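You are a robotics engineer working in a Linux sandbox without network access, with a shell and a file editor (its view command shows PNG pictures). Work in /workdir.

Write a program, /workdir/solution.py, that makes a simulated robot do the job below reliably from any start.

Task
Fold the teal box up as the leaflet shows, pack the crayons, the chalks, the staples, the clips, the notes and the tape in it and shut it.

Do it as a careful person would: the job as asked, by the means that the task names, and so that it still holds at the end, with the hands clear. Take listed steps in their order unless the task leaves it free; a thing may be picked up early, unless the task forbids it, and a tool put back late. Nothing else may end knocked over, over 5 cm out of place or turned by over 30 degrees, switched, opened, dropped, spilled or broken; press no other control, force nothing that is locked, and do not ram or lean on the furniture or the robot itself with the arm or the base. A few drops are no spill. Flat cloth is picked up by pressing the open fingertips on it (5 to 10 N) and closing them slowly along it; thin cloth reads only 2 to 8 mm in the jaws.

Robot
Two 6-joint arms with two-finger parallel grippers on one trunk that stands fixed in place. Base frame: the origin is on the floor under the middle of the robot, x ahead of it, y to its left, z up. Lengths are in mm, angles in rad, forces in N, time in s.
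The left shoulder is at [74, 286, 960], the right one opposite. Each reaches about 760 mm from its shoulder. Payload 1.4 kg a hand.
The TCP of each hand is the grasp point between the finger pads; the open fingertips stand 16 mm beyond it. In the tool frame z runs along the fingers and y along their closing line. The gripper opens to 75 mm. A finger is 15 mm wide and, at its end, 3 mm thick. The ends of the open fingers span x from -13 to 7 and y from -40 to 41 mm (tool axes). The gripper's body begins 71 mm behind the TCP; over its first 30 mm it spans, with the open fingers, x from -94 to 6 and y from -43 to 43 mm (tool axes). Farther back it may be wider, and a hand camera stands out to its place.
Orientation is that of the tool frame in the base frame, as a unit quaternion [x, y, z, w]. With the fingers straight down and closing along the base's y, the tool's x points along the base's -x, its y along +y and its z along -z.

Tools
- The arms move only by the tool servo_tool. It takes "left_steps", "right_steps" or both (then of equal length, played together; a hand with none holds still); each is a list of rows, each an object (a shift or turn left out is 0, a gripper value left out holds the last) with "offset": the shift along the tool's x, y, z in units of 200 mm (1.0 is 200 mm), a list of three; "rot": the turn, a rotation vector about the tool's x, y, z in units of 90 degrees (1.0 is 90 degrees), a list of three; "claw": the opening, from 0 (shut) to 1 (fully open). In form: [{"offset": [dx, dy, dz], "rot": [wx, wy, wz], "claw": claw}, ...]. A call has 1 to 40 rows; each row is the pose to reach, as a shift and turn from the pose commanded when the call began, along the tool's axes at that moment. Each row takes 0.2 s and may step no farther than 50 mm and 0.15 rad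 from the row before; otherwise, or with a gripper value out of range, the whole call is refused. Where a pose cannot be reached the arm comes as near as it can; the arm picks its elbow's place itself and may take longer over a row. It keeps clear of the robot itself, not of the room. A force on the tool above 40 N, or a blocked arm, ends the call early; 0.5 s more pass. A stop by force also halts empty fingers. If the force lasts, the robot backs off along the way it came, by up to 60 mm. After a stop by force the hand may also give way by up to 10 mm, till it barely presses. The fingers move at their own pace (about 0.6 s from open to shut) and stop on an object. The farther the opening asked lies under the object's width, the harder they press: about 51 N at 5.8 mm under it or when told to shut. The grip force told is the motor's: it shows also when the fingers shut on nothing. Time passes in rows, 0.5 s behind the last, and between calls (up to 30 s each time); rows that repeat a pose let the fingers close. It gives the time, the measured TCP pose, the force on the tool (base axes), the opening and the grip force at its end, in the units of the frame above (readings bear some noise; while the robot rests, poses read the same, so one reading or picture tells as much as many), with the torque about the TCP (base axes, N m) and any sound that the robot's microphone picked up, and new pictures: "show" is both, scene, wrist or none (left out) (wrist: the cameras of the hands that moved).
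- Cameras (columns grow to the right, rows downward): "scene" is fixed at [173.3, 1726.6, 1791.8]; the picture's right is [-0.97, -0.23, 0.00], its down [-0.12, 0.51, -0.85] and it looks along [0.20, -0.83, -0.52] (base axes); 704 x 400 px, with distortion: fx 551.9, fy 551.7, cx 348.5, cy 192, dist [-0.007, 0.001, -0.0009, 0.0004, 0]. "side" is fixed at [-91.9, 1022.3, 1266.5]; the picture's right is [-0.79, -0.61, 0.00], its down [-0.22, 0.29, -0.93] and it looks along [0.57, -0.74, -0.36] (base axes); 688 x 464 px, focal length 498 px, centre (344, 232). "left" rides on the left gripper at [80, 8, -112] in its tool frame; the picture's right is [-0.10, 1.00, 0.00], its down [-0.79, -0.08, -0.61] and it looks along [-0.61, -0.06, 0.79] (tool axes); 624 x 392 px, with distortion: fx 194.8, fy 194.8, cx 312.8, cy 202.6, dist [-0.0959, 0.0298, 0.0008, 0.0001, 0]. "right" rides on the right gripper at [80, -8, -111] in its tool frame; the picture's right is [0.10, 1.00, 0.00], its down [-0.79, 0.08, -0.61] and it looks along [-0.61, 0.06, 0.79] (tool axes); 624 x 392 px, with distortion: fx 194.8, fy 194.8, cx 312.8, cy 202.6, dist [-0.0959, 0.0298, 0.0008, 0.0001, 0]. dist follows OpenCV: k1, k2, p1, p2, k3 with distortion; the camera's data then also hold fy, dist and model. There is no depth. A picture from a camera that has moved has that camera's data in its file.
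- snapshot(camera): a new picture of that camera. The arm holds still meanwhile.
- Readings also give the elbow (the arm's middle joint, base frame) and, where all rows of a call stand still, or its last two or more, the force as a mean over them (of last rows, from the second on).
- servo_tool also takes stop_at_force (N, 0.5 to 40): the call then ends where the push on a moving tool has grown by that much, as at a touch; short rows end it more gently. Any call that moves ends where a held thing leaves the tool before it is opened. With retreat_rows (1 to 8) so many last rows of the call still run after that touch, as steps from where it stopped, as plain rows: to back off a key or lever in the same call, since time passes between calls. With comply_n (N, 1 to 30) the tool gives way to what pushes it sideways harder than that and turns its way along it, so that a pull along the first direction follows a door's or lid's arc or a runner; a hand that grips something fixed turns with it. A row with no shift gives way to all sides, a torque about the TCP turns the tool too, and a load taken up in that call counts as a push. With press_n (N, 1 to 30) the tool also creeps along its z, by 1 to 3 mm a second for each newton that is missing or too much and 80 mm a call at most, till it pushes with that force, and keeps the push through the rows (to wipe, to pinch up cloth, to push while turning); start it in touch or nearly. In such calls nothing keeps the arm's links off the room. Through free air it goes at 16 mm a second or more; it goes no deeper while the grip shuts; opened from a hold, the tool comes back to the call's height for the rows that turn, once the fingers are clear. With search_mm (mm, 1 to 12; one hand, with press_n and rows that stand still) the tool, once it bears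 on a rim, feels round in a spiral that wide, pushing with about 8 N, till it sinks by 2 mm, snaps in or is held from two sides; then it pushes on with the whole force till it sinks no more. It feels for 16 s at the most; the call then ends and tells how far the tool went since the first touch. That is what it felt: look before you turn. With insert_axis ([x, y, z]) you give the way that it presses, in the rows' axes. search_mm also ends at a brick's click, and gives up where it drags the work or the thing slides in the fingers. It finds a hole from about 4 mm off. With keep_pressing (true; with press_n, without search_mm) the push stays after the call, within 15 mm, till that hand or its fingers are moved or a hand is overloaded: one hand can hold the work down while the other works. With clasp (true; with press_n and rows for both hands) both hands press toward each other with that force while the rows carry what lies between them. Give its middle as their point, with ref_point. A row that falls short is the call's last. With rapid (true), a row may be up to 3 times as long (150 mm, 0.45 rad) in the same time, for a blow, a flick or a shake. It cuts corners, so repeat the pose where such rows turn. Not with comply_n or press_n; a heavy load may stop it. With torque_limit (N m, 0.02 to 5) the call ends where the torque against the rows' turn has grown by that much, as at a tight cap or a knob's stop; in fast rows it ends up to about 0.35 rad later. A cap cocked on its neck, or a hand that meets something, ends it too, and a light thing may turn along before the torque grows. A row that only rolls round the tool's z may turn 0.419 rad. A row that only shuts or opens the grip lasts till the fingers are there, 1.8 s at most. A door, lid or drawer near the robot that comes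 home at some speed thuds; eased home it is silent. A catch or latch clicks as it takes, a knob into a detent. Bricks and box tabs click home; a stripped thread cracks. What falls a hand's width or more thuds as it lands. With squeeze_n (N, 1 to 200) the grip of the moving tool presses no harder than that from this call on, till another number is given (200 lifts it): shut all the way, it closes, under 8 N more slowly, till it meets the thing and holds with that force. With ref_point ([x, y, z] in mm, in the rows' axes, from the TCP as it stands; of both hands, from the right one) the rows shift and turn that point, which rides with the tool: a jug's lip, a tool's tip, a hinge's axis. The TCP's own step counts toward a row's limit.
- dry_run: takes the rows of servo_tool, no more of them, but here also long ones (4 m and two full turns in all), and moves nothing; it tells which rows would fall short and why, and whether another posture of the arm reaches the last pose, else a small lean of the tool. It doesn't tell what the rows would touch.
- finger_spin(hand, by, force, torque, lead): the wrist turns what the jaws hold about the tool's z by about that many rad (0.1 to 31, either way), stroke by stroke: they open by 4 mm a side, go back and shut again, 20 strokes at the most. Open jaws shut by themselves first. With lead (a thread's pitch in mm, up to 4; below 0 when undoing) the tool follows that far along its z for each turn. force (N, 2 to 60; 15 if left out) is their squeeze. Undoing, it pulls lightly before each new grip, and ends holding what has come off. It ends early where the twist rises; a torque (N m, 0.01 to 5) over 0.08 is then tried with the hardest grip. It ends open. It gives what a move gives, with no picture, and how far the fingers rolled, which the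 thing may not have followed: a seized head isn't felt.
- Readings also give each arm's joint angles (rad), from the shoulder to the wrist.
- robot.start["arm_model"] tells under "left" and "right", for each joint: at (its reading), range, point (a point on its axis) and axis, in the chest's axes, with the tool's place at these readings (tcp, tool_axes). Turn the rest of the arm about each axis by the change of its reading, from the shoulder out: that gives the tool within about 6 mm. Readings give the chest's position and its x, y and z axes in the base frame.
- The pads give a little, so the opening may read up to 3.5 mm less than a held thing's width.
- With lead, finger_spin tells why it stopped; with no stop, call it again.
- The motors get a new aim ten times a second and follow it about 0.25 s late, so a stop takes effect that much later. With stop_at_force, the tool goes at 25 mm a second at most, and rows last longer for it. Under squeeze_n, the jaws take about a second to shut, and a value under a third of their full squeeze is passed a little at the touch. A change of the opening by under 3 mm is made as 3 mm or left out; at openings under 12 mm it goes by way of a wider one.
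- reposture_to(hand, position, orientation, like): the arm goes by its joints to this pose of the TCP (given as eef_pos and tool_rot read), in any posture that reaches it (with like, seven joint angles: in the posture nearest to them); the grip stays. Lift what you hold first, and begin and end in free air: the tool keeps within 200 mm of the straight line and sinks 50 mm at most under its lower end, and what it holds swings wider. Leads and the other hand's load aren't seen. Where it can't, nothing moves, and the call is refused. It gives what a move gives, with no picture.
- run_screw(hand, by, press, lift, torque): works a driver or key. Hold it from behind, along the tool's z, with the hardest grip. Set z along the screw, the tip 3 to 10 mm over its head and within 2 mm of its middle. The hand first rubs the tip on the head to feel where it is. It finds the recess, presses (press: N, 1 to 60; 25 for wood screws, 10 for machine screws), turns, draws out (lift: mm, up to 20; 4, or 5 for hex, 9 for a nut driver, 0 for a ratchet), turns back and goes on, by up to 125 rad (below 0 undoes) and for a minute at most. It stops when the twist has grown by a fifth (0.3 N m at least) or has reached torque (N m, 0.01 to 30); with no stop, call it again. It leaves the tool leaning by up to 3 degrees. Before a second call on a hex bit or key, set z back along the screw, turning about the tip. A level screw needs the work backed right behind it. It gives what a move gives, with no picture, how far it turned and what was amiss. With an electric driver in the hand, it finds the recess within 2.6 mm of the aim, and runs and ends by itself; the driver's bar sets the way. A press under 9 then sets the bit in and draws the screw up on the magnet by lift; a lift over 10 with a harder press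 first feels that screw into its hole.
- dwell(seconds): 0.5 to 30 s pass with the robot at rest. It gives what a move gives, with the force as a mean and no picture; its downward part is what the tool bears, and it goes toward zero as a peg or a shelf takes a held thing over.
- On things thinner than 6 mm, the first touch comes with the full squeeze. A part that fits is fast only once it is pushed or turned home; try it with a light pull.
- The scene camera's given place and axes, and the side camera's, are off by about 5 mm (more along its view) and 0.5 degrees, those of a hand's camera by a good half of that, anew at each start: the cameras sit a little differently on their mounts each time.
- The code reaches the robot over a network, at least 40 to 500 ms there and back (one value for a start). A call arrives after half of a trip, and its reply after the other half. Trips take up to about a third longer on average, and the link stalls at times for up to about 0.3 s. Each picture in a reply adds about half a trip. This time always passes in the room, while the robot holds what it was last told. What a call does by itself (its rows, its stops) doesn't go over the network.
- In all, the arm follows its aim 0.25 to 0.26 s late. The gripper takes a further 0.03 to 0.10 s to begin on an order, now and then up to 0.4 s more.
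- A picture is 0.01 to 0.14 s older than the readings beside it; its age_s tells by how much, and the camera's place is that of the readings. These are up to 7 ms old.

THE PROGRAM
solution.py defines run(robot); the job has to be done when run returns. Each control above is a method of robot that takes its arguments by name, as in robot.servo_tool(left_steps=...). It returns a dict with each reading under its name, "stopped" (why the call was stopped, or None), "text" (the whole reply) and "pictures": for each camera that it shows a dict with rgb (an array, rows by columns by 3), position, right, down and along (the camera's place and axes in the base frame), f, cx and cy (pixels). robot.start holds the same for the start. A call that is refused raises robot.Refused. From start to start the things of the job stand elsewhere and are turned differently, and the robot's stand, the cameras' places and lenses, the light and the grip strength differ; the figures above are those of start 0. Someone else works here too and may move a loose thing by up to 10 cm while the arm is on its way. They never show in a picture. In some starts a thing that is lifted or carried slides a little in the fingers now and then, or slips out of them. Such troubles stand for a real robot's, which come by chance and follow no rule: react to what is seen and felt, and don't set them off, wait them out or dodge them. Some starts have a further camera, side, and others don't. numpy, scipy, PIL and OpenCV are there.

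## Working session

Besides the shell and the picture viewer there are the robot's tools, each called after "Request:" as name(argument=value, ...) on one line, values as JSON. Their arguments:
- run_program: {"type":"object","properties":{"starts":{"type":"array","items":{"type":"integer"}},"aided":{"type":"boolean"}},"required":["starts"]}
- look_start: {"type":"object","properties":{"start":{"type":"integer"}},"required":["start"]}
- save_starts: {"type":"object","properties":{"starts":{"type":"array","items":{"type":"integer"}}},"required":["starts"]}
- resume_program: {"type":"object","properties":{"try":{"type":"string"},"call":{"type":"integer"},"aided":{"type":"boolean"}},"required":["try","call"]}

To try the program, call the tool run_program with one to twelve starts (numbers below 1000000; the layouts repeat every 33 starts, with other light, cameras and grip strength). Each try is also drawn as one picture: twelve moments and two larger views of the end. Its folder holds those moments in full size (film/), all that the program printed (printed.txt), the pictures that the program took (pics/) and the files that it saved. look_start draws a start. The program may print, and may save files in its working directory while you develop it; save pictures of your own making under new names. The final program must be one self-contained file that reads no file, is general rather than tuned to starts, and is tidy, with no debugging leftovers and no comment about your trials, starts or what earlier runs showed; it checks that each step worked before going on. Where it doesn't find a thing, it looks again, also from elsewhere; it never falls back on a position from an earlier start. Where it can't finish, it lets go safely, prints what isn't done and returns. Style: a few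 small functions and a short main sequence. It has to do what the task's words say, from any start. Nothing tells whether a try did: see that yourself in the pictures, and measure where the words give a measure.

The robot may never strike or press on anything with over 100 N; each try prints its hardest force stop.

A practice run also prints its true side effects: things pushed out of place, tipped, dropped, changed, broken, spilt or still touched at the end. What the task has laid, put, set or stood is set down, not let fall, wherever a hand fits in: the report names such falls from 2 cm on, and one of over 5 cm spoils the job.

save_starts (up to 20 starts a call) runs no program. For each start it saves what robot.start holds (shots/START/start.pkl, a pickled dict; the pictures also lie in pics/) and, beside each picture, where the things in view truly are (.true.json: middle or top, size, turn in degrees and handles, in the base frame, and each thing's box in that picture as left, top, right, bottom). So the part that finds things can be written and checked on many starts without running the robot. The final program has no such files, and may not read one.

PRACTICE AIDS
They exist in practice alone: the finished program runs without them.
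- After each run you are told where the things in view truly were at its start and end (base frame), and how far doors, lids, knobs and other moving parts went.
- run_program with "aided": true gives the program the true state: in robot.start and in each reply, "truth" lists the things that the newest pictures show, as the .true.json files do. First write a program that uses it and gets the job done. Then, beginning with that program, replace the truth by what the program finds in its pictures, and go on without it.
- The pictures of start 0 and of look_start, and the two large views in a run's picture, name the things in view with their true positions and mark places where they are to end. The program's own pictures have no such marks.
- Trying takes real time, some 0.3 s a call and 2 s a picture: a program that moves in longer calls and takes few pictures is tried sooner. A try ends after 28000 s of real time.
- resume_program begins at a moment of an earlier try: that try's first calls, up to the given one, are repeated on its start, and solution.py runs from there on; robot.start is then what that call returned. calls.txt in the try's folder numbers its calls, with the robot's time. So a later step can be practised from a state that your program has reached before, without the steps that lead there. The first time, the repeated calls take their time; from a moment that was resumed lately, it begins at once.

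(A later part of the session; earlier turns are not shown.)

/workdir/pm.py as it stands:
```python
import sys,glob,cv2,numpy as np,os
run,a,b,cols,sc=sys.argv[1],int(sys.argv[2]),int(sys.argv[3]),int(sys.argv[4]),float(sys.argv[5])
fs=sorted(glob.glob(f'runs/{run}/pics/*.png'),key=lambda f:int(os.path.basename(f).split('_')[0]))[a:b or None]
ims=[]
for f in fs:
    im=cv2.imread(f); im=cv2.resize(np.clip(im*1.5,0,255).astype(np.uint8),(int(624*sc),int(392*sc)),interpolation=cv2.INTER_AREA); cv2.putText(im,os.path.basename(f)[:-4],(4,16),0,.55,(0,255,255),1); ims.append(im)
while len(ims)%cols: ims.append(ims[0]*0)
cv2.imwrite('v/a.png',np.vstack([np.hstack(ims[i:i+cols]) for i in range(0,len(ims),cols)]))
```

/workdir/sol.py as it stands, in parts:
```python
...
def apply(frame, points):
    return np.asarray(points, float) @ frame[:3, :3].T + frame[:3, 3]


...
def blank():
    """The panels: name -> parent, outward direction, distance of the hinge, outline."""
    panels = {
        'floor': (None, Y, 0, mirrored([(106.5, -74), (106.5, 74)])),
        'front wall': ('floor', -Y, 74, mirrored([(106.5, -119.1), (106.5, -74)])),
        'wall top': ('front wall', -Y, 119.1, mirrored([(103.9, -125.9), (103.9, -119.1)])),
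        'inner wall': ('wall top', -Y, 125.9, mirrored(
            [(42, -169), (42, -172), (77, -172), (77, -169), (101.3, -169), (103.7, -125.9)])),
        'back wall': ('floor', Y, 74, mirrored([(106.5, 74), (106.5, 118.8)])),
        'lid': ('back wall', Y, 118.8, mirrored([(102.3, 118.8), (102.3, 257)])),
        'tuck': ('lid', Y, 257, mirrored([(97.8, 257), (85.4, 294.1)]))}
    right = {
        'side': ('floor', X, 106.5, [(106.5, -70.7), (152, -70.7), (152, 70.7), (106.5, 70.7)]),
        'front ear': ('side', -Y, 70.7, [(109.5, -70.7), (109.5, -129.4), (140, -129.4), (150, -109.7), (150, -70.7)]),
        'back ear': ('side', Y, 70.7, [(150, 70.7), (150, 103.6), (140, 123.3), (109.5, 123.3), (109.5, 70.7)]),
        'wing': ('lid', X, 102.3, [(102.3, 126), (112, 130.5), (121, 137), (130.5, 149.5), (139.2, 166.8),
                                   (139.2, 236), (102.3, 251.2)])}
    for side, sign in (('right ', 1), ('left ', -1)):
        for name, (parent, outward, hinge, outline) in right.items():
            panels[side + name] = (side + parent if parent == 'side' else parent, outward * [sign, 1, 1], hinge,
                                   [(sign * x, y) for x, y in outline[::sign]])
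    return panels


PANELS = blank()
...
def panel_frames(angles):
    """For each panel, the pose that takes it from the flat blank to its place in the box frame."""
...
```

```bash
cd /workdir && for d in runs/09[4-8]_start*; do if grep -q " tuck \[" $d/log.txt 2>/dev/null; then echo "== $d"; grep -E " tuck \[| edge [0-9]" $d/log.txt | sed -E 's/ F \[[^]]*\]//; s/(ls|rs|lfe|rfe|lbe|rbe|fw|ff|wt|lw|rw):-?[0-9]+ //g; s/ box .*//' | cut -c1-130 | head -14; fi; done
```

```text
== runs/094_start12
807 edge 65 0.78 [ 5.6 -8.5  2.8] share 0.28 r [  -0.9 -114.    73.3] o 45.4 bw:91 lid:61 lf:70 iw:98
809 tuck [ 0.1  2.4 -2.5] [63. 49.] r [  7.4 -83.8  68.5] o 45.4 lf:70 bw:91 lid:61 iw:98
811 tuck [1.9 6.7 5.9] [65. 62.] r [  8.8 -68.1  60.9] o 45.2 lf:105 lid:60 bw:90 iw:98
813 tuck [-2.   7.4 17.8] [72. 59.] r [  4.9 -67.6  59.9] o 44.8 lf:100 bw:90 lid:66 iw:98
815 tuck [-3.2 -0.8 -1.5] [67. 54.] r [   5.  -122.7   67.2] o 45.4 bw:89 lid:66 lf:71 iw:98
820 edge 48 0.75 [ -0.  -10.9   0.1] share 0.22 r [  -2.4 -114.6   72.7] o 45.4 bw:88 lid:61 lf:71 iw:98
825 edge 49 0.70 [  1.3 -13.4   2.3] share 0.28 r [  -2.2 -114.6   73. ] o 45.4 bw:90 lid:71 lf:71 iw:98
830 edge 48 0.71 [-0.2 -9.2 -0.6] share 0.23 r [  -2.2 -114.6   73. ] o 45.4 bw:90 lid:74 lf:71 iw:98
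835 edge 47 0.72 [ 0.7 -9.4 -1.4] share 0.25 r [  -2.2 -114.5   73.1] o 45.4 bw:90 lid:74 lf:71 iw:98
840 edge 47 0.72 [ 0.1 -9.7 -0.9] share 0.26 r [  -3.  -114.1   73.1] o 45.4 bw:90 lid:74 lf:71 iw:98
845 edge 47 0.71 [-0.2 -9.5 -0.9] share 0.28 r [  -3.2 -114.3   73.3] o 45.4 bw:90 lid:74 lf:71 iw:98
880 edge 73 0.78 [2.4 0.3 3.6] share 0.29 r [  -0.9 -113.6   73.6] o 45.4 lid:70 lf:71 bw:90 iw:98
885 edge 48 0.75 [-1.5  9.  -2.1] share 0.21 r [  -1.2 -113.9   74. ] o 45.4 lid:66 bw:83 lf:71 iw:98 lbox 332,159,741 -9 t0
890 edge 48 0.72 [ 0.5  5.1 -0.5] share 0.26 r [  -0.8 -114.1   74. ] o 45.4 lid:80 lf:64 bw:91 iw:98
== runs/094_start24
880 edge 50 0.73 [ 1.5  0.4 -1.5] share 0.28 r [  -1.6 -114.    71.5] o 44.8 bw:91 lid:65 lf:71 iw:101
885 edge 50 0.76 [ 2.6  0.  -0.4] share 0.26 r [  -1.3 -113.9   72.2] o 44.8 bw:91 lid:79 lf:68 iw:101
890 edge 50 0.73 [ 2.8 -2.2 -0. ] share 0.27 r [  -1.2 -114.7   71.8] o 44.8 bw:91 lid:80 lf:65 iw:101
895 edge 50 0.74 [ 2.6 -2.6  0.3] share 0.27 r [  -1.2 -114.7   71.8] o 44.8 bw:91 lid:80 lf:65 iw:101
900 edge 50 0.71 [ 2.3 -2.6  0.5] share 0.27 r [  -1.2 -114.7   71.8] o 44.8 bw:91 lid:80 lf:65 iw:101
905 edge 51 0.76 [ 3.6 -5.   1.6] share 0.26 r [  -1.2 -114.7   71.8] o 44.8 bw:91 lid:80 lf:65 iw:101
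910 edge 50 0.73 [ 2.4 -2.7  0.7] share 0.25 r [  -1.2 -114.7   72.3] o 44.8 bw:91 lid:80 lf:65 iw:101
945 edge 62 0.70 [ 3.1  0.8 -0.4] share 0.33 r [   0.9 -112.9   74.6] o 44.8 lid:60 bw:90 lf:65 iw:101 lbox 374,133,741 -8 t0
947 tuck [-0.8  2.5 -2.4] [52. 80.] r [  4.4 -72.8  75.1] o 44.8 lid:60 lf:71 iw:101 bw:90
949 tuck [-0.9  4.3 -6.6] [51. 81.] r [  4.1 -61.   45.7] o 44.8 iw:101 lid:58 lf:72 bw:91
951 tuck [-1.7  4.3 -8.6] [54. 81.] r [  3.3 -61.1  30.6] o 44.8 iw:100 lid:67 lf:72 bw:91
953 tuck [-0.7  5.4 -3.7] [57. 80.] r [  4.3 -62.   31.5] o 44.8 iw:100 lid:67 lf:72 bw:91
955 tuck [-1.8 -0.9 -2.1] [59. 78.] r [  4.  -90.3  39.3] o 44.8 lid:66 iw:100 lf:70 bw:91
1013 edge 73 0.70 [ 2.5 -0.4  1.9] share 0.31 r [  -0.8 -114.5   73.4] o 44.8 lid:77 lf:64 bw:85 iw:100 lbox 375,133,741 -8 t0
== runs/094_start25
755 edge 64 0.74 [ 1.  -6.5 -3.8] share 0.20 r [  -0.5 -114.5   70.8] o 44.9 bw:91 lid:61 lf:70 iw:98
757 tuck [ 4.4  1.9 -2.4] [64. 55.] r [  8.8 -80.9  64.6] o 44.9 lf:70 bw:91 lid:62 iw:98
759 tuck [ 3.5  4.2 -4.8] [66. 62.] r [  7.4 -68.2  43.9] o 44.9 iw:98 lf:108 lid:62 bw:90
761 tuck [  3.6   5.  -10. ] [75. 59.] r [  7.5 -67.6  25.7] o 44.9 iw:98 lf:115 bw:90 lid:71
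763 tuck [ 3.8  6.1 -7.3] [81. 59.] r [  7.7 -68.4  24.4] o 44.7 iw:98 lf:120 bw:90 lid:76
765 tuck [-1.4 -0.6 -2.9] [85. 57.] r [  3.8 -97.3  34.9] o 44.9 bw:89 lf:94 lid:83 iw:98
== runs/094_start31
800 edge 58 0.66 [-1.2  4.1  1.1] share 0.31 r [  -2.9 -113.2   74.4] o 44.5 lid:77 bw:69 iw:101 llf:69
805 edge 57 0.53 [-0.1 -2.8  0.4] share 0.27 r [  -2.9 -113.2   74.4] o 44.5 lid:77 bw:68 iw:101 lf:69 lbox 350,-10,741 -6 t0
810 edge 61 0.41 [ 1.1 -5.8  0.1] share 0.28 r [  -2.5 -113.7   74.4] o 44.5 lid:81 bw:69 iw:101 lf:69 lbox 350,-13,741 -7 t0
812 tuck [-4.   1.1 -2. ] [62. 61.] r [ -0.9 -78.9  76.5] o 44.5 lid:81 lf:69 bw:69 iw:101 lbox 350,-14,741 -7 t0
814 tuck [-7.5  2.2 15.5] [54. 69.] r [ -4.6 -69.9  68.1] o 44.2 lid:71 iw:101 lf:69 bw:73
816 tuck [1.4 0.3 3.6] [54. 67.] r [   5.6 -118.6   68. ] o 44.5 lid:71 bw:72 iw:101 llf:69
821 edge 55 0.64 [-0.9 -6.2 -0.1] share 0.25 r [  -2.5 -114.    75.3] o 44.5 lid:73 bw:70 iw:101 lf:69 lbox 351,-15,741 -7 t0
826 edge 55 0.56 [-0.5 -6.3 -0.3] share 0.27 r [  -2.7 -113.8   75.3] o 44.5 lid:74 bw:70 iw:101 lf:69 lbox 350,-16,741 -7 t0
831 edge 62 0.55 [-0.8 -8.7  0.5] share 0.24 r [  -2.7 -113.7   75.7] o 44.5 lid:81 bw:70 lf:69 iw:101 lbox 350,-18,741 -7 t0
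833 tuck [-3.6  2.2 -1.8] [64. 64.] r [ -2.4 -81.5  74.6] o 44.5 lid:81 lf:69 bw:70 iw:101 lbox 350,-18,741 -7 t0
835 tuck [-7.7 -0.7 -7.7] [56. 71.] r [ -6.7 -75.8  45.4] o 44.8 iw:101 lid:73 bw:70 lf:69
837 tuck [-4.9  1.  -9.5] [66. 74.] r [ -4.1 -74.   30.6] o 44.8 iw:101 lid:71 bw:79 lf:69
839 tuck [-4.1  2.7 -7.1] [71. 74.] r [ -3.2 -74.4  28.9] o 44.8 iw:101 lid:73 bw:82 lf:69
841 tuck [ 0.8 -0.  -0.5] [72. 73.] r [  2.3 -98.9  41.7] o 44.5 lid:76 iw:101 lf:69 bw:81
== runs/094_start33
1139 edge 63 0.75 [  8.1 -11.8   1.7] share 0.28 r [  -0.6 -114.7   72. ] o 45.3 bw:91 lid:60 lf:72 iw:95
1141 tuck [ 1.5  1.6 -3.1] [62. 59.] r [ 11.7 -86.4  72.2] o 45.3 lf:72 bw:91 lid:60 iw:95
1143 tuck [ 4.9  4.5 -7.9] [64. 68.] r [ 14.8 -73.5  46.2] o 45.6 iw:95 lid:60 bw:90 lf:81
1145 tuck [  5.4   4.4 -12.1] [70. 67.] r [ 15.4 -73.6  28.9] o 44.4 iw:95 lid:66 bw:91 lf:87
1147 tuck [ 5.   4.4 -7.7] [70. 67.] r [ 15.  -75.6  29.3] o 44.1 iw:95 lid:66 bw:91 lf:88
1149 tuck [ 1.6 -1.9 -6.6] [76. 67.] r [  12.6 -104.    36.5] o 45.0 lid:72 bw:90 lf:43 iw:95
1207 edge 51 0.53 [  1.9 -20.4  -0.2] share 0.26 r [  -0.3 -113.7   72.8] o 45.3 lid:63 bw:81 iw:95 lf:33
1212 edge 55 0.72 [  2.5 -24.3   2.8] share 0.25 r [  -1.5 -113.6   72.6] o 45.3 bw:85 lf:33 lid:76 iw:95
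1217 edge 74 0.78 [  2.5 -24.6   3.7] share 0.30 r [  -1.5 -113.6   72.6] o 45.3 bw:86 lf:33 lid:80 iw:95
1222 edge 67 0.80 [  3.1 -25.1   3.2] share 0.26 r [  -1.5 -113.6   72.6] o 45.3 bw:85 lf:33 lid:74 iw:95
1224 tuck [ 0.7  1.2 -4. ] [73. 57.] r [   5.1 -106.8   67.7] o 45.3 bw:85 lf:33 lid:74 iw:95
1226 tuck [6.6 8.8 0.8] [73. 69.] r [ 10.6 -82.6  56.2] o 45.3 lf:46 bw:86 iw:95 lid:79
1228 tuck [ 6.8 10.1 -2.6] [83. 71.] r [ 10.9 -81.3  39.7] o 45.3 lf:45 iw:95 bw:90 lid:83
1230 tuck [ 8.3 10.2 -0.9] [88. 72.] r [ 12.4 -83.1  37.5] o 45.3 lf:35 iw:95 bw:91 lid:86
== runs/094_start50
809 edge 57 0.66 [ 0.4  1.6 -5.2] share 0.30 r [  -0.8 -114.9   71.7] o 44.8 lid:77 bw:70 iw:102 lf:70 lrbox 366,21,741 14 t0
814 edge 57 0.72 [ 0.3 -7.5 -4.8] share 0.26 r [  -0.3 -114.9   71.9] o 44.8 lid:77 bw:69 iw:102 lf:70 lrbox 368,12,741 15 t0
819 edge 51 0.69 [ -0.6 -14.   -2. ] share 0.24 r [  -0.2 -114.8   72.2] o 44.8 lid:82 bw:69 lf:70 iw:102 lrbox 368,7,741 15 t0
824 edge 51 0.69 [ -0.3 -14.   -2.2] share 0.21 r [  -0.2 -114.8   72.2] o 44.8 lid:82 bw:69 lf:70 iw:102 lrbox 368,7,741 15 t0
829 edge 63 0.64 [ -1.1 -14.7  -2.5] share 0.19 r [  -0.5 -114.7   71.5] o 44.8 lid:83 bw:69 lf:70 iw:102 lrbox 368,6,741 15 t0
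831 tuck [-2.1  1.9 -4.3] [62. 74.] r [ -0.4 -88.   65.9] o 44.8 lid:83 lf:70 iw:102 bw:68 lbox 368,6,741 15 t0
833 tuck [-5.2  5.3 -4.3] [54. 77.] r [ -4.  -75.6  45.8] o 45.0 lid:76 iw:102 bw:68 lf:70
835 tuck [-4.7  6.  -7.7] [62. 82.] r [ -3.6 -75.   29.3] o 45.0 iw:102 lid:71 bw:79 lf:70
837 tuck [-4.9  6.8 -4.3] [67. 84.] r [ -3.8 -76.2  28.8] o 45.0 iw:102 lid:67 lf:70 bw:86
839 tuck [ 1.2  0.7 -0.7] [68. 83.] r [   3.3 -104.    38.5] o 44.8 lid:70 iw:102 bw:85 lf:70
897 edge 59 0.57 [-20.7 -12.8   2.1] share 0.26 r [   0.2 -114.3   73.5] o 44.8 lid:108 bw:52 iw:101 lf:59 rlbox 421,2,741 23 t0
902 edge 58 0.55 [-15.  -10.2  -0.6] share 0.22 r [   0.2 -114.3   73.5] o 44.8 lid:115 bw:53 iw:101 lf:59 rlbox 421,2,741 23 t0
907 edge 58 0.54 [-13.6 -10.1  -1.3] share 0.24 r [   0.4 -114.4   73.1] o 44.8 lid:115 bw:52 iw:101 lf:59 rlbox 421,1,741 23 t0
912 edge 58 0.60 [-17.9 -11.8  -0.3] share 0.26 r [   0.4 -114.4   73.1] o 44.8 lid:115 bw:52 iw:101 lf:59 rlbox 421,1,741 23 t0
== runs/094_start63
1187 edge 46 0.66 [ -1.1   0.2 -10.9] share 0.34 r [  -1.8 -113.9   71.6] o 45.5 lid:78 bw:67 iw:100 lf:70 lbox 373,69,741 -9 t0
1192 edge 49 0.72 [-3.8 -6.6 -6.1] share 0.27 r [  -1.8 -113.9   71.6] o 45.5 lid:86 bw:67 lf:70 iw:100 lbox 373,68,741 -9 t0
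1197 edge 48 0.69 [-3.5 -7.1 -6.7] share 0.27 r [  -1.8 -113.9   71.6] o 45.5 lid:86 bw:66 lf:70 iw:100 lbox 373,67,741 -9 t0
1202 edge 48 0.73 [-3.7 -5.3 -7.8] share 0.31 r [  -1.  -114.3   72.3] o 45.5 lid:87 bw:66 lf:70 iw:100 lbox 373,66,741 -9 t0
1207 edge 48 0.72 [-3.6 -8.2 -7.2] share 0.28 r [  -1.6 -114.5   72. ] o 45.5 lid:88 bw:65 lf:70 iw:100 lbox 373,65,741 -9 t0
1212 edge 49 0.73 [ -2.4 -12.2  -4.6] share 0.27 r [  -1.6 -114.5   72. ] o 45.5 lid:88 bw:64 lf:70 iw:100 lbox 373,64,741 -9 t0
1217 edge 48 0.73 [-3.6 -9.5 -7.6] share 0.30 r [  -1.6 -114.5   72. ] o 45.5 lid:90 bw:64 lf:70 iw:100 lbox 373,64,741 -9 t0
1252 edge 54 0.66 [-2.2  4.4 -7.6] share 0.31 r [  -0.8 -114.1   72.3] o 45.5 lid:67 bw:77 iw:99 lf:70 lrbox 368,39,741 -10 t0
1257 edge 57 0.66 [-3.3  2.5 -7.3] share 0.32 r [  -1.5 -114.3   72. ] o 45.5 lid:68 bw:78 iw:99 lf:70 lrbox 368,38,741 -10 t0
1262 edge 62 0.74 [-3.8  3.6 -7.4] share 0.31 r [  -1.2 -114.2   72.6] o 45.5 lid:73 bw:79 lf:70 iw:99 lrbox 368,37,741 -10 t0
1264 tuck [ 1.4  1.2 -2.8] [57. 81.] r [ -1.3 -70.6  66.7] o 45.5 lid:73 lf:70 iw:99 bw:79 lbox 367,37,741 -10 t0
1266 tuck [  1.2  -0.2 -10. ] [50. 84.] r [ -1.7 -62.6  35.2] o 45.8 iw:99 lid:72 lf:72 bw:80
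1268 tuck [  2.3   0.1 -13.4] [56. 86.] r [ -0.6 -62.5  18.8] o 45.5 iw:99 lid:73 lf:73 bw:87
1270 tuck [ 3.8  1.6 -9.7] [60. 88.] r [  0.9 -62.9  18.5] o 44.9 iw:99 lid:68 lf:74 bw:91
== runs/094_start7
822 edge 71 0.73 [-1.1  0.3  0.7] share 0.24 r [   0.4 -114.2   73.7] o 44.9 bw:91 lf:69 lid:70 iw:93
827 edge 49 0.74 [-1.8  1.   0.5] share 0.25 r [   0.4 -114.2   73.7] o 44.9 bw:90 lf:69 lid:68 iw:93
832 edge 48 0.67 [-2.4 -0.9 -1.7] share 0.22 r [  -0.1 -114.6   73.4] o 44.9 bw:91 lf:64 lid:80 iw:93
837 edge 48 0.65 [-3.6 -2.4 -1. ] share 0.22 r [  -0.3 -114.7   73.5] o 44.9 bw:91 lf:60 lid:82 iw:93
842 edge 48 0.70 [-2.  -3.6 -1.4] share 0.19 r [  -0.1 -114.6   73.9] o 44.9 bw:91 lf:60 lid:82 iw:93
847 edge 48 0.68 [-3.1 -3.9 -1.5] share 0.19 r [  -0.7 -115.    73.5] o 44.9 bw:91 lf:60 lid:82 iw:93
852 edge 48 0.72 [-2.8 -4.3 -2. ] share 0.22 r [  -0.7 -115.    73.5] o 44.9 bw:91 lf:60 lid:82 iw:93
888 edge 50 0.70 [-3.9 11.2 -3.2] share 0.25 r [   0.6 -115.9   72.8] o 44.9 bw:88 lid:72 lf:60 iw:93
893 edge 51 0.71 [-0.9  4.9  1.4] share 0.20 r [   0.6 -115.9   72.8] o 44.9 bw:91 lid:83 lf:55 iw:93
898 edge 51 0.73 [0.1 3.5 0.7] share 0.21 r [   0.7 -115.8   73.2] o 44.9 bw:91 lid:83 lf:52 iw:93
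903 edge 51 0.72 [-0.1  1.6  1.2] share 0.19 r [   0.2 -116.2   72.9] o 44.9 bw:91 lid:83 lf:52 iw:93
908 edge 51 0.72 [0.9 0.8 1.7] share 0.18 r [   0.8 -116.6   73. ] o 44.9 bw:91 lid:83 lf:52 iw:93
913 edge 51 0.70 [0.6 0.8 2.2] share 0.20 r [   0.8 -116.6   73. ] o 44.9 bw:91 lid:83 lf:52 iw:93
918 edge 51 0.71 [ 1.7 -0.7  1.5] share 0.19 r [   0.8 -116.6   73. ] o 44.9 bw:91 lid:83 lf:52 iw:93
== runs/095_start31
806 edge 70 dark 0.06 share 0.23 r [  -0.9 -108.1   71.1] o 44.5 bw:91 lid:69 lf:69 iw:101
808 tuck [-3.5 -0.1 -1.4] [71. 46.] r [ -3.  -74.2  48.7] o 52.5 lf:76 bw:90 iw:101 lid:70
810 tuck [-6.3  0.8 -6.4] [72. 52.] r [ -5.6 -57.2  38.7] o 52.6 iw:101 lf:120 bw:90 lid:70
812 tuck [ -1.9   0.9 -10.2] [79. 49.] r [ -1.  -57.6  26.5] o 44.5 iw:101 lf:118 bw:90 lid:78
814 tuck [-1.4  2.8 -8.3] [83. 49.] r [ -0.5 -57.6  24.5] o 44.5 iw:101 lf:120 bw:91 lid:80
816 tuck [0.3 1.2 1. ] [92. 49.] r [  1.  -81.3  39.6] o 44.5 bw:90 iw:101 lf:91 lid:90
820 edge 67 dark 0.75 share 0.34 r [   3.7 -105.    72.4] o 44.5 bw:90 lid:91 iw:101 lf:90
== runs/096_start10
881 edge 73 dark 0.07 share 0.19 r [  12.3 -105.7   62.7] o 45.1 bw:91 lid:71 lf:67 iw:89
886 edge 69 dark 0.09 share 0.21 r [  20.4 -109.3   64.3] o 45.1 bw:91 lid:67 lf:67 iw:89
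888 tuck [-2.8  1.1 -1. ] [65. 46.] r [ 10.9 -78.5  44.5] o 52.8 lf:70 bw:91 iw:89 lid:67
890 tuck [-2.5  4.3 -3.5] [65. 52.] r [ 10.6 -59.4  36.9] o 52.8 iw:89 lf:114 bw:91 lid:66
892 tuck [-2.   3.8 -7. ] [74. 49.] r [ 11.4 -60.4  22. ] o 44.8 iw:89 lf:115 bw:91 lid:73
894 tuck [-2.   4.9 -7.5] [80. 49.] r [ 11.5 -61.4  17.5] o 44.4 iw:89 lf:121 bw:91 lid:78
896 tuck [-1.9  0.1 -1.9] [88. 48.] r [ 12.6 -88.1  29.2] o 45.1 bw:90 lf:92 iw:89 lid:87
900 edge 74 dark 0.69 share 0.32 r [  13.3 -111.9   62.4] o 45.1 bw:90 lid:87 lf:92 iw:89
== runs/096_start11
899 edge 72 dark 0.07 share 0.26 r [  -2.3 -114.3   72.1] o 45.4 bw:91 lf:70 lid:71 iw:90
904 edge 68 dark 0.06 share 0.25 r [  -5.4 -117.4   72.6] o 45.4 bw:91 lid:66 lf:70 iw:90
906 tuck [-4.6  1.4 -2.2] [62. 50.] r [ -7.4 -84.   57.4] o 53.4 bw:91 lf:70 iw:90 lid:66
908 tuck [-6.6  4.9 -5.2] [63. 60.] r [ -9.5 -65.5  49.4] o 53.4 iw:90 lf:115 bw:91 lid:65
910 tuck [-0.2  5.6 -9. ] [69. 59.] r [ -3.  -65.2  32. ] o 45.4 iw:90 lf:115 bw:91 lid:72
912 tuck [-0.5  5.6 -6.4] [75. 58.] r [ -3.3 -67.2  30.5] o 45.1 iw:90 lf:121 bw:91 lid:78
914 tuck [3.6 0.2 0. ] [85. 55.] r [  0.8 -94.7  43. ] o 45.4 bw:89 iw:90 lf:88 lid:92
918 edge 51 dark 0.81 share 0.25 r [  -0.8 -117.4   76.1] o 45.4 bw:89 lid:92 iw:90 lf:88
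== runs/096_start13
801 edge 73 dark 0.05 share 0.26 r [  -1.9 -113.7   72.8] o 45.1 bw:91 lf:68 lid:72 iw:89
806 edge 68 dark 0.07 share 0.25 r [  -8.8 -115.7   73.6] o 45.1 bw:91 lf:68 lid:67 iw:89
808 tuck [ 1.2 -0.3 -1.1] [60. 53.] r [ -6.  -83.6  57.1] o 52.9 bw:91 lf:83 iw:89 lid:67
810 tuck [ 3.8  1.1 -6.1] [60. 65.] r [ -3.1 -67.1  47.2] o 53.1 iw:89 bw:88 lf:113 lid:68
812 tuck [ 4.5  2.3 -6.3] [64. 63.] r [ -2.4 -66.4  33.1] o 44.9 iw:89 bw:91 lf:110 lid:70
814 tuck [ 4.7  3.4 -3.7] [66. 61.] r [ -2.2 -67.4  31.6] o 43.9 iw:89 bw:91 lf:109 lid:71
816 tuck [ 3.4 -2.1 -7.9] [68. 63.] r [ -4.  -94.8  33.5] o 44.7 iw:89 bw:91 lf:72 lid:73
820 edge 81 dark 0.29 share 0.25 r [  -8.4 -114.9   73.9] o 45.1 bw:91 lid:81 lf:55 iw:89
825 edge 58 dark 0.14 share 0.30 r [  -8.4 -116.3   74.1] o 45.1 bw:83 lid:68 lf:55 iw:89
830 edge 65 dark 0.08 share 0.25 r [  -9.2 -115.1   74.2] o 45.1 bw:84 lid:73 lf:55 iw:89
832 tuck [1.  1.6 0. ] [60. 56.] r [ -6.3 -79.4  66. ] o 53.1 lf:64 bw:85 iw:89 lid:73
834 tuck [ 4.  -0.1 -3.7] [60. 61.] r [ -3.  -68.   57.3] o 53.1 lf:107 iw:89 bw:85 lid:73
836 tuck [ 4.2  1.7 -6.2] [70. 58.] r [ -2.7 -66.7  33.3] o 44.7 iw:89 lf:113 bw:86 lid:82
838 tuck [ 4.5  2.8 -4. ] [74. 60.] r [ -2.4 -67.6  31.5] o 44.1 iw:89 lf:124 bw:90 lid:81
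== runs/096_start14
1154 edge 72 dark 0.05 share 0.26 r [  -5.5 -110.8   65.7] o 45.5 bw:91 lf:68 lid:71 iw:87
1159 edge 69 dark 0.06 share 0.28 r [  -8.7 -114.    66.7] o 45.5 bw:91 lid:68 lf:68 iw:87
1161 tuck [ 0.9  0.8 -0.3] [63. 45.] r [ -4.4 -80.9  49. ] o 53.5 lf:73 bw:91 iw:87 lid:68
1163 tuck [ 2.8  3.  -2.6] [65. 55.] r [ -2.4 -63.3  41.4] o 53.4 iw:87 lf:116 bw:89 lid:70
1165 tuck [ 4.1  3.9 -5.4] [70. 54.] r [ -1.2 -63.1  27.5] o 45.3 iw:87 lf:116 bw:91 lid:74
1167 tuck [ 3.8  5.  -5.2] [75. 52.] r [ -1.5 -64.1  23.8] o 45.1 iw:87 lf:122 bw:91 lid:79
1169 tuck [-2.2 -1.4 -1.4] [88. 50.] r [ -7.8 -92.2  34. ] o 45.4 bw:90 iw:88 lf:88 lid:92
1173 edge 67 dark 0.81 share 0.28 r [  -8.4 -114.7   66.8] o 45.4 bw:90 lid:92 iw:88 lf:88
== runs/096_start18
720 edge 74 dark 0.11 share 0.26 r [  -0.6 -112.9   74.1] o 45.1 bw:91 lf:68 lid:72 iw:94
725 edge 68 dark 0.07 share 0.23 r [   1.6 -119.9   71.8] o 45.1 bw:91 lf:68 lid:67 iw:94
727 tuck [-3.8  0.4 -1.2] [58. 48.] r [ -4.4 -89.7  57.1] o 53.2 bw:91 lf:71 iw:94 lid:67
729 tuck [-5.7  3.4 -4.8] [58. 62.] r [ -6.  -71.7  48.5] o 53.2 iw:94 lf:105 bw:85 lid:72
731 tuck [-1.9  4.2 -6.2] [66. 58.] r [ -2.2 -71.5  33.5] o 45.1 iw:94 bw:87 lf:109 lid:78
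733 tuck [-1.8  3.7 -6.6] [73. 56.] r [ -2.1 -74.   29.1] o 44.8 iw:94 lf:111 bw:87 lid:86
735 tuck [ 0.6  0.6 -0.6] [81. 52.] r [ -0.1 -99.1  41.1] o 45.1 bw:88 iw:94 lf:85 lid:95
739 edge 67 dark 0.80 share 0.36 r [   0.8 -122.6   74.1] o 45.1 bw:88 lid:95 iw:94 lf:85
== runs/096_start19
815 edge 72 dark 0.07 share 0.18 r [  -1.9 -101.2   64.9] o 44.6 bw:91 lid:71 lf:70 iw:93
820 edge 70 dark 0.06 share 0.23 r [  -3.9 -104.2   67.2] o 44.6 bw:91 lid:68 lf:70 iw:93
822 tuck [-2.9  0.1 -1.2] [63. 44.] r [ -4.7 -71.3  44.9] o 52.6 lf:79 bw:91 iw:93 lid:68
824 tuck [ 3.7  2.2 -4.7] [65. 48.] r [  2.4 -54.2  36.6] o 52.6 iw:93 lf:118 bw:91 lid:68
826 tuck [ 2.9  1.7 -7.4] [70. 48.] r [  1.8 -55.1  26.3] o 44.6 iw:93 lf:114 bw:91 lid:72
828 tuck [ 2.8  2.8 -4.5] [76. 47.] r [  1.6 -56.1  25.2] o 44.5 iw:93 lf:121 bw:91 lid:78
830 tuck [-2.2  0.1 -1.3] [83. 46.] r [ -4.  -80.6  34.3] o 44.6 bw:91 lf:95 iw:93 lid:84
834 edge 73 dark 0.72 share 0.22 r [  -4.1 -104.6   66.3] o 44.6 bw:91 lid:84 lf:95 iw:93
== runs/096_start21
926 edge 69 dark 0.07 share 0.29 r [   3.6 -111.2   68.1] o 45.2 bw:91 lid:68 lf:64 iw:97
928 tuck [-3.9  0.2 -1.2] [68. 49.] r [ -2.1 -80.8  50.8] o 53.1 lf:65 bw:91 iw:97 lid:68
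930 tuck [-8.1  3.1 -6.9] [68. 54.] r [ -6.2 -61.2  40.1] o 53.1 iw:97 lf:118 bw:91 lid:68
932 tuck [ -4.5   3.4 -12. ] [76. 52.] r [ -2.4 -61.3  22.6] o 44.9 iw:97 lf:117 bw:91 lid:77
934 tuck [ -3.2   3.7 -10. ] [81. 53.] r [ -1.1 -63.   20.6] o 44.9 iw:97 lf:121 bw:91 lid:80
936 tuck [ 0.2 -0.8 -1.5] [89. 53.] r [  2.2 -89.5  35.2] o 45.2 bw:91 iw:97 lf:92 lid:89
940 edge 59 dark 0.78 share 0.35 r [   3.6 -110.7   70. ] o 45.2 bw:91 lid:89 lf:91 iw:97
== runs/096_start59
892 edge 72 dark 0.06 share 0.24 r [   2.6 -115.6   69.1] o 44.8 bw:91 lf:67 lid:70 iw:90
897 edge 68 dark 0.07 share 0.27 r [   6.2 -118.4   73. ] o 44.8 bw:91 lf:67 lid:66 iw:90
899 tuck [-2.2  4.6  0.5] [62. 50.] r [ -0.  -84.4  56.7] o 52.7 lf:69 bw:91 iw:90 lid:66
901 tuck [ -5.2   7.4 -12.7] [63. 60.] r [ -3.2 -66.5  38.1] o 52.9 iw:90 bw:90 lf:117 lid:66
903 tuck [-1.6 -0.9 -5.4] [64. 59.] r [   1.1 -122.3   33.7] o 44.8 bw:91 lid:66 iw:91 lf:69
908 edge 67 dark 0.10 share 0.29 r [   0.4 -122.3   68.4] o 44.8 bw:90 lid:66 lf:69 iw:91
910 tuck [-3.   5.   1.7] [61. 56.] r [ -4.6 -82.3  61.5] o 52.7 lf:69 bw:90 lid:66 iw:91
912 tuck [-1.7  6.9 -4.2] [62. 60.] r [ -3.2 -65.7  50.2] o 52.7 lf:116 iw:91 bw:90 lid:65
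914 tuck [ -7.9   7.8 -17.8] [69. 58.] r [ -9.1 -65.9  19.8] o 44.8 iw:91 bw:91 lf:110 lid:72
916 tuck [ -6.    7.9 -14.4] [70. 57.] r [ -7.2 -67.8  19.2] o 44.0 iw:91 bw:91 lf:110 lid:73
918 tuck [ -5.2  -5.9 -16.1] [74. 64.] r [  -6.4 -103.5   24.3] o 44.6 iw:91 bw:91 lf:70 lid:74
922 edge 79 dark 0.35 share 0.29 r [  -4.6 -123.4   63.7] o 44.8 bw:90 lf:42 lid:81 iw:91
927 edge 55 dark 0.21 share 0.30 r [  -3.1 -131.    72.5] o 44.8 bw:83 lid:66 lf:42 iw:91
932 edge 59 dark 0.16 share 0.28 r [  -3.4 -130.8   73.4] o 44.8 bw:85 lid:68 lf:42 iw:91
== runs/096_start6
867 edge 63 dark 0.08 share 0.20 r [   7.7 -104.4   61.5] o 44.9 lid:62 bw:91 lf:71 iw:90
872 edge 65 dark 0.08 share 0.20 r [   5.2 -105.5   62.3] o 44.9 lid:63 bw:91 lf:71 iw:90
874 tuck [ 0.7  0.4 -0. ] [66. 54.] r [  6.6 -69.7  53.6] o 52.8 lf:78 lid:63 bw:91 iw:90
876 tuck [ 3.6  0.6 -4.9] [66. 56.] r [  9.6 -56.9  43.8] o 52.8 lf:114 iw:90 lid:63 bw:91
878 tuck [ 3.3  0.9 -8.5] [78. 53.] r [  9.6 -57.   19.6] o 44.6 iw:90 lf:117 bw:91 lid:74
880 tuck [ 4.2  2.2 -5.2] [83. 53.] r [ 10.5 -57.6  19. ] o 44.4 iw:90 lf:122 bw:91 lid:78
882 tuck [-0.3 -0.4 -1.7] [87. 54.] r [  6.  -82.3  28.2] o 44.9 lf:96 iw:90 bw:91 lid:82
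886 edge 49 dark 0.79 share 0.27 r [   5.3 -105.4   61.8] o 44.9 bw:91 lid:83 lf:96 iw:90
== runs/096_start96
928 edge 76 dark 0.49 share 0.25 r [  -2.2 -113.9   74.1] o 45.2 bw:91 lf:66 lid:75 iw:97
933 edge 72 dark 0.08 share 0.26 r [  -9.6 -118.6   74.1] o 45.2 bw:91 lf:66 lid:71 iw:97
938 edge 67 dark 0.09 share 0.23 r [ -14.7 -121.2   72.3] o 45.2 bw:90 lid:67 lf:66 iw:97
940 tuck [-0.3  2.2 -0.1] [55. 50.] r [ -6.7 -86.2  63.1] o 53.2 bw:90 lf:69 iw:97 lid:66
942 tuck [5.  4.2 0.7] [57. 62.] r [ -0.9 -69.5  58.9] o 53.6 lf:97 iw:97 bw:85 lid:72
944 tuck [ 7.3  5.4 -5. ] [65. 59.] r [  1.4 -68.9  36.5] o 45.2 iw:97 lf:107 bw:86 lid:80
946 tuck [ 7.2  5.8 -4.7] [71. 57.] r [  1.4 -70.5  32.8] o 44.8 iw:97 lf:111 bw:86 lid:85
948 tuck [-2.4 -0.6 -0.1] [80. 55.] r [ -9.1 -98.6  43.3] o 45.2 bw:88 iw:97 lid:94 lf:85
952 edge 67 dark 0.82 share 0.27 r [  -8.3 -122.7   75.3] o 45.2 bw:88 lid:94 iw:97 lf:85
```

```bash
cd /workdir && ls runs/099_start116/pics | wc -l && ls runs/099_start116/pics | tail -70 | tr '\n' ' '; python3 pm.py 099_start116 -22 -4 6 0.5
```

```text
416
808_right.json 808_right.png 815_right.json 815_right.png 823_right.json 823_right.png 826_right.json 826_right.png 829_right.json 829_right.png 836_right.json 836_right.png 839_right.json 839_right.png 846_right.json 846_right.png 853_right.json 853_right.png 856_right.json 856_right.png 864_left.json 864_left.png 873_right.json 873_right.png 877_right.json 877_right.png 885_right.json 885_right.png 889_right.json 889_right.png 893_right.json 893_right.png 901_right.json 901_right.png 905_right.json 905_right.png 913_right.json 913_right.png 917_right.json 917_right.png 921_right.json 921_right.png 929_right.json 929_right.png 934_right.json 934_right.png 942_right.json 942_right.png 945_right.json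 945_right.png 948_right.json 948_right.png 951_right.json 951_right.png 954_right.json 954_right.png 961_left.json 961_left.png 967_right.json 967_right.png 971_right.json 971_right.png 975_right.json 975_right.png 984_right.json 984_right.png 988_right.json 988_right.png 996_right.json 996_right.png 
```

View /workdir/v/a.png

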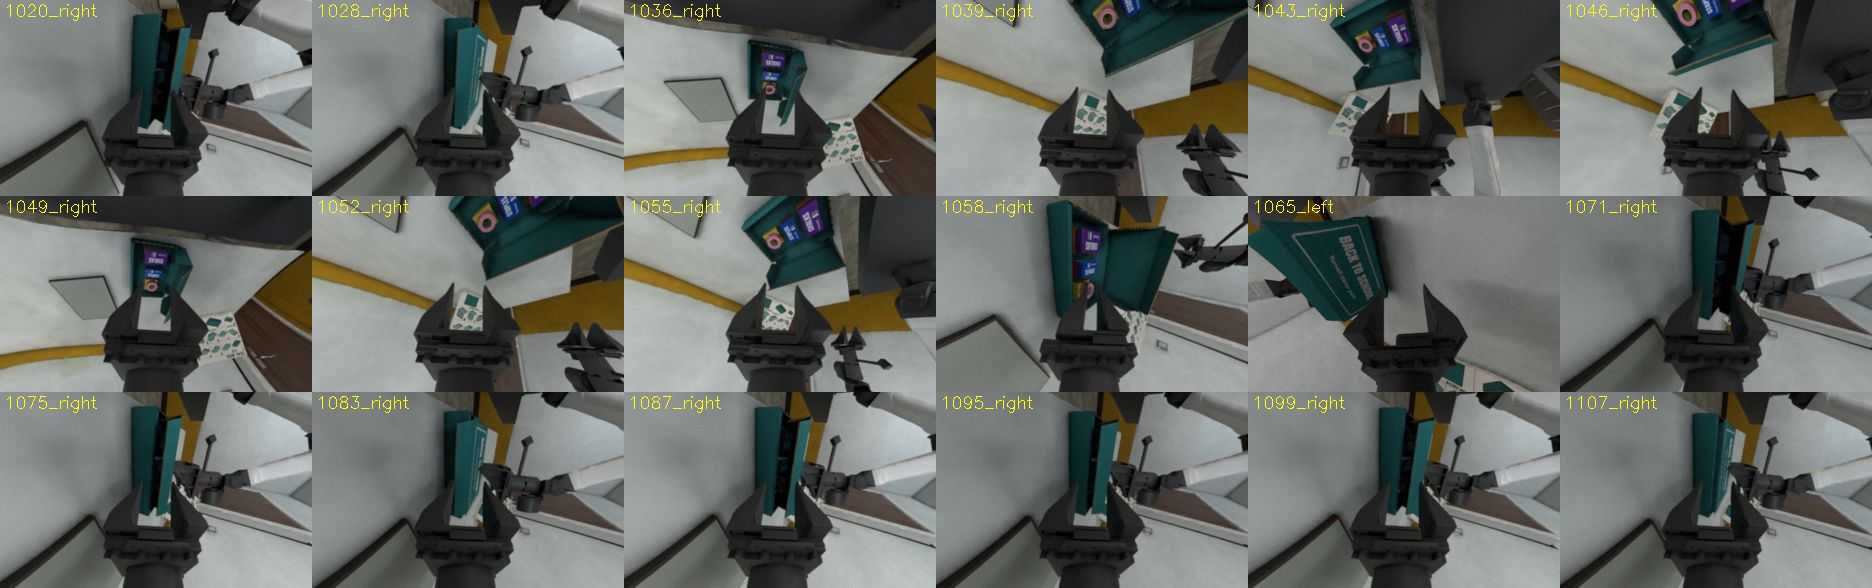

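```bash
cd /workdir && cat > crop.py <<'E'
import sys,cv2,numpy as np
run=sys.argv[1]; names=sys.argv[2].split(','); x0,y0,x1,y1=map(int,sys.argv[3].split(',')); cols=int(sys.argv[4]); sc=float(sys.argv[5])
import glob
ims=[]
for n in names:
    f=glob.glob(f'runs/{run}/pics/{n}_*.png')[0]
    im=cv2.imread(f)[y0:y1,x0:x1]; im=cv2.resize(np.clip(im*2.2,0,255).astype(np.uint8),None,fx=sc,fy=sc,interpolation=cv2.INTER_CUBIC); cv2.putText(im,n,(4,16),0,.55,(0,0,255),1); ims.append(im)
while len(ims)%cols: ims.append(ims[0]*0)
cv2.imwrite('v/a.png',np.vstack([np.hstack(ims[i:i+cols]) for i in range(0,len(ims),cols)]))
E
python3 crop.py 099_start116 1020,1028,1075,1083,1099,1107 240,10,420,280 6 1.75; sed -n '860,912p' runs/099_start116/calls.txt | awk '{printf "%s:%s:%s ", $1,$2,substr($4,1,2)}'
```

```text
860:1851.0:se 861:1852.2:se 862:1854.9:se 863:1856.1:se 864:1857.1:dw 865:1857.2:sn 866:1859.2:se 867:1860.0:se 868:1861.1:dw 869:1861.1:sn 870:1862.4:se 871:1863.8:se 872:1868.3:se 873:1878.8:dw 874:1882.0:se 875:1886.2:se 876:1887.3:dw 877:1887.3:sn 878:1893.3:se 879:1894.3:dw 880:1894.4:sn 881:1898.7:se 882:1899.8:dw 883:1899.8:sn 884:1907.0:se 885:1908.1:dw 886:1908.1:sn 887:1912.4:se 888:1913.5:dw 889:1913.5:sn 890:1917.4:se 891:1918.4:se 892:1922.3:se 893:1923.5:se 894:1927.7:se 895:1928.8:dw 896:1928.8:sn 897:1934.1:se 898:1935.1:se 899:1937.7:se 900:1938.7:se 901:1939.8:dw 902:1939.8:sn 903:1941.2:se 904:1942.0:se 905:1943.0:dw 906:1943.1:sn 907:1944.2:se 908:1945.0:se 909:1946.1:dw 910:1946.1:sn 911:1949.3:se 912:1951.6:se 
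```

View /workdir/v/a.png

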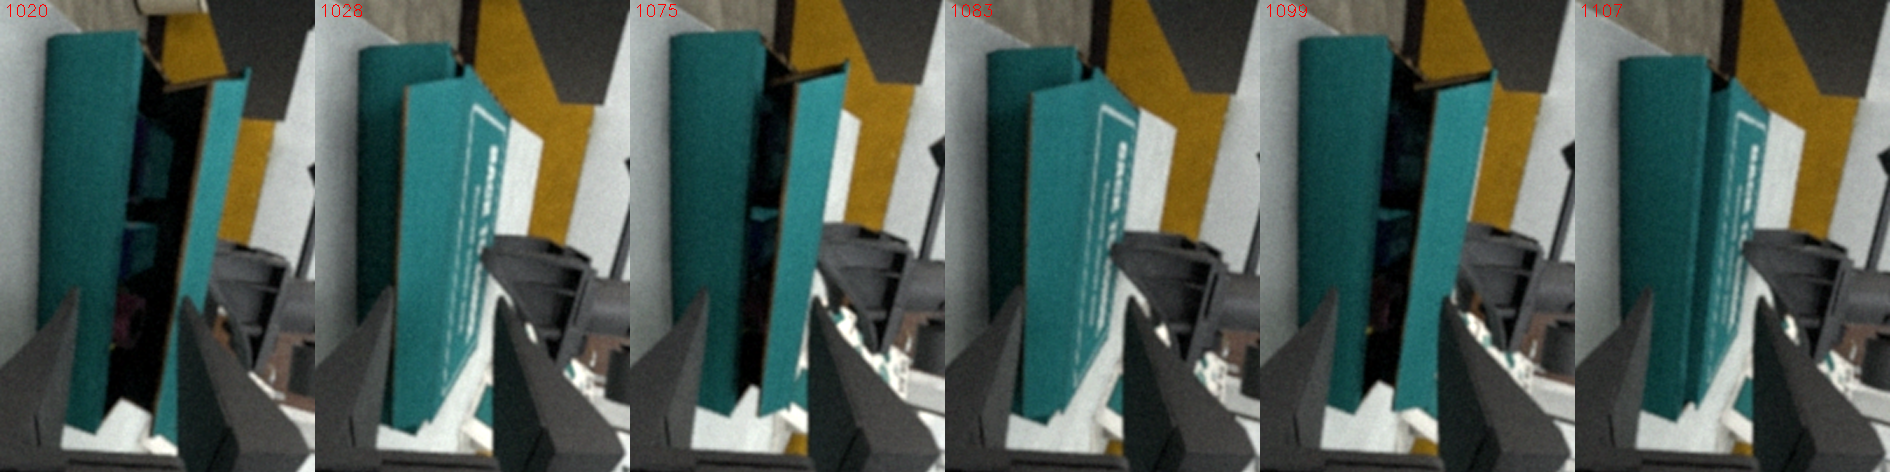

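```bash
cd /workdir && sed -n 1,75p src/c_box.py; export OMP_NUM_THREADS=1; python3 - <<'E'
from sol import *
names=list(PANELS) if 'PANELS' in globals() else None
for lid,tuck,bw in [(67,68,90),(67,116,90),(70,110,91),(71,109,91),(72,110,91),(73,110,91),(72,115,91),(73,115,91),(78,121,91),(70,116,89),(78,109,87)]:
    F=panel_frames({'back wall':bw,'lid':lid,'tuck':tuck})
    T=F[names.index('tuck')]
    print(lid,tuck,bw,[apply(T,[0,y,0]).round(1)[1:] for y in (262,280,294)])
E
```

```text
# ---------------------------------------------------------------- the box and how it is seen

CARD = 3.0


def mirrored(half):
    return half + [(-x, y) for x, y in reversed(half)]


def blank():
    """The panels: name -> parent, outward direction, distance of the hinge, outline."""
    panels = {
        'floor': (None, Y, 0, mirrored([(106.5, -74), (106.5, 74)])),
        'front wall': ('floor', -Y, 74, mirrored([(106.5, -119.1), (106.5, -74)])),
        'wall top': ('front wall', -Y, 119.1, mirrored([(103.9, -125.9), (103.9, -119.1)])),
        'inner wall': ('wall top', -Y, 125.9, mirrored(
            [(42, -169), (42, -172), (77, -172), (77, -169), (101.3, -169), (103.7, -125.9)])),
        'back wall': ('floor', Y, 74, mirrored([(106.5, 74), (106.5, 118.8)])),
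        'lid': ('back wall', Y, 118.8, mirrored([(102.3, 118.8), (102.3, 257)])),
        'tuck': ('lid', Y, 257, mirrored([(97.8, 257), (85.4, 294.1)]))}
    right = {
        'side': ('floor', X, 106.5, [(106.5, -70.7), (152, -70.7), (152, 70.7), (106.5, 70.7)]),
        'front ear': ('side', -Y, 70.7, [(109.5, -70.7), (109.5, -129.4), (140, -129.4), (150, -109.7), (150, -70.7)]),
        'back ear': ('side', Y, 70.7, [(150, 70.7), (150, 103.6), (140, 123.3), (109.5, 123.3), (109.5, 70.7)]),
        'wing': ('lid', X, 102.3, [(102.3, 126), (112, 130.5), (121, 137), (130.5, 149.5), (139.2, 166.8),
                                   (139.2, 236), (102.3, 251.2)])}
    for side, sign in (('right ', 1), ('left ', -1)):
        for name, (parent, outward, hinge, outline) in right.items():
            panels[side + name] = (side + parent if parent == 'side' else parent, outward * [sign, 1, 1], hinge,
                                   [(sign * x, y) for x, y in outline[::sign]])
    return panels


PANELS = blank()
NAMES = list(PANELS)
SIDES = ['left side', 'right side']
HINGES = np.array([outward * distance + Z * CARD / 2 for _, outward, distance, _ in PANELS.values()])
HINGE_AXES = np.array([np.cross(outward, Z) for _, outward, _, _ in PANELS.values()])
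SLOTS = [[(x, -70), (x, -65), (x + 36.5, -65), (x + 36.5, -70)] for x in (-77.5, 41)]


def panel_map():
    """Which panel lies where in the flat blank, in cells of a quarter millimetre."""
    cells = np.full((2000, 1300), 255, np.uint8)
    for index, outline in [*enumerate(panel[3] for panel in PANELS.values()), *((255, slot) for slot in SLOTS)]:
        cv2.fillPoly(cells, [np.int32((np.add(outline, [162, 190]) * 4).round())], index)
    return cells


def rim_points():
    """Points along the panels' rims in the flat blank: their panels, places and directions."""
    found = []
    for index, outline in [*enumerate(panel[3] for panel in PANELS.values()), *((0, slot) for slot in SLOTS)]:
        corners = np.c_[outline, np.full(len(outline), CARD / 2)]
        for a, b in zip(corners, np.roll(corners, -1, 0)):
            count = int(norm(b - a) / 5) if norm(b - a) > 9 else 0
            found += [(index, a + (b - a) * (k + 0.5) / count, unit(b - a)) for k in range(count)]
    return map(np.array, zip(*found))


def owners(points):
    """The panels in which these points of the flat blank lie."""
    column, row = np.clip(points[..., 0] * 4 + 648.5, 0, 1299), np.clip(points[..., 1] * 4 + 760.5, 0, 1999)
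    return PANEL_MAP.take(np.int32(row) * 1300 + np.int32(column))


PANEL_MAP = panel_map()
RIM_PANEL, RIM_POINT, RIM_ALONG = rim_points()
RIM_CREASE = owners(RIM_POINT + np.cross(RIM_ALONG, Z)) < 255


def borne_by(names):
    """The numbers of these panels and of all that hang on them."""
    found = set(names)
    for name, (parent, *_) in PANELS.items():Traceback (most recent call last):
  File "<stdin>", line 4, in <module>
  File "/workdir/sol.py", line 272, in panel_frames
    frames[:, :3, :3] = Rotation.from_rotvec(HINGE_AXES * np.radians([[angles[name]] for name in NAMES])).as_matrix()
                                                                       ~~~~~~^^^^^^
KeyError: 'floor'
```

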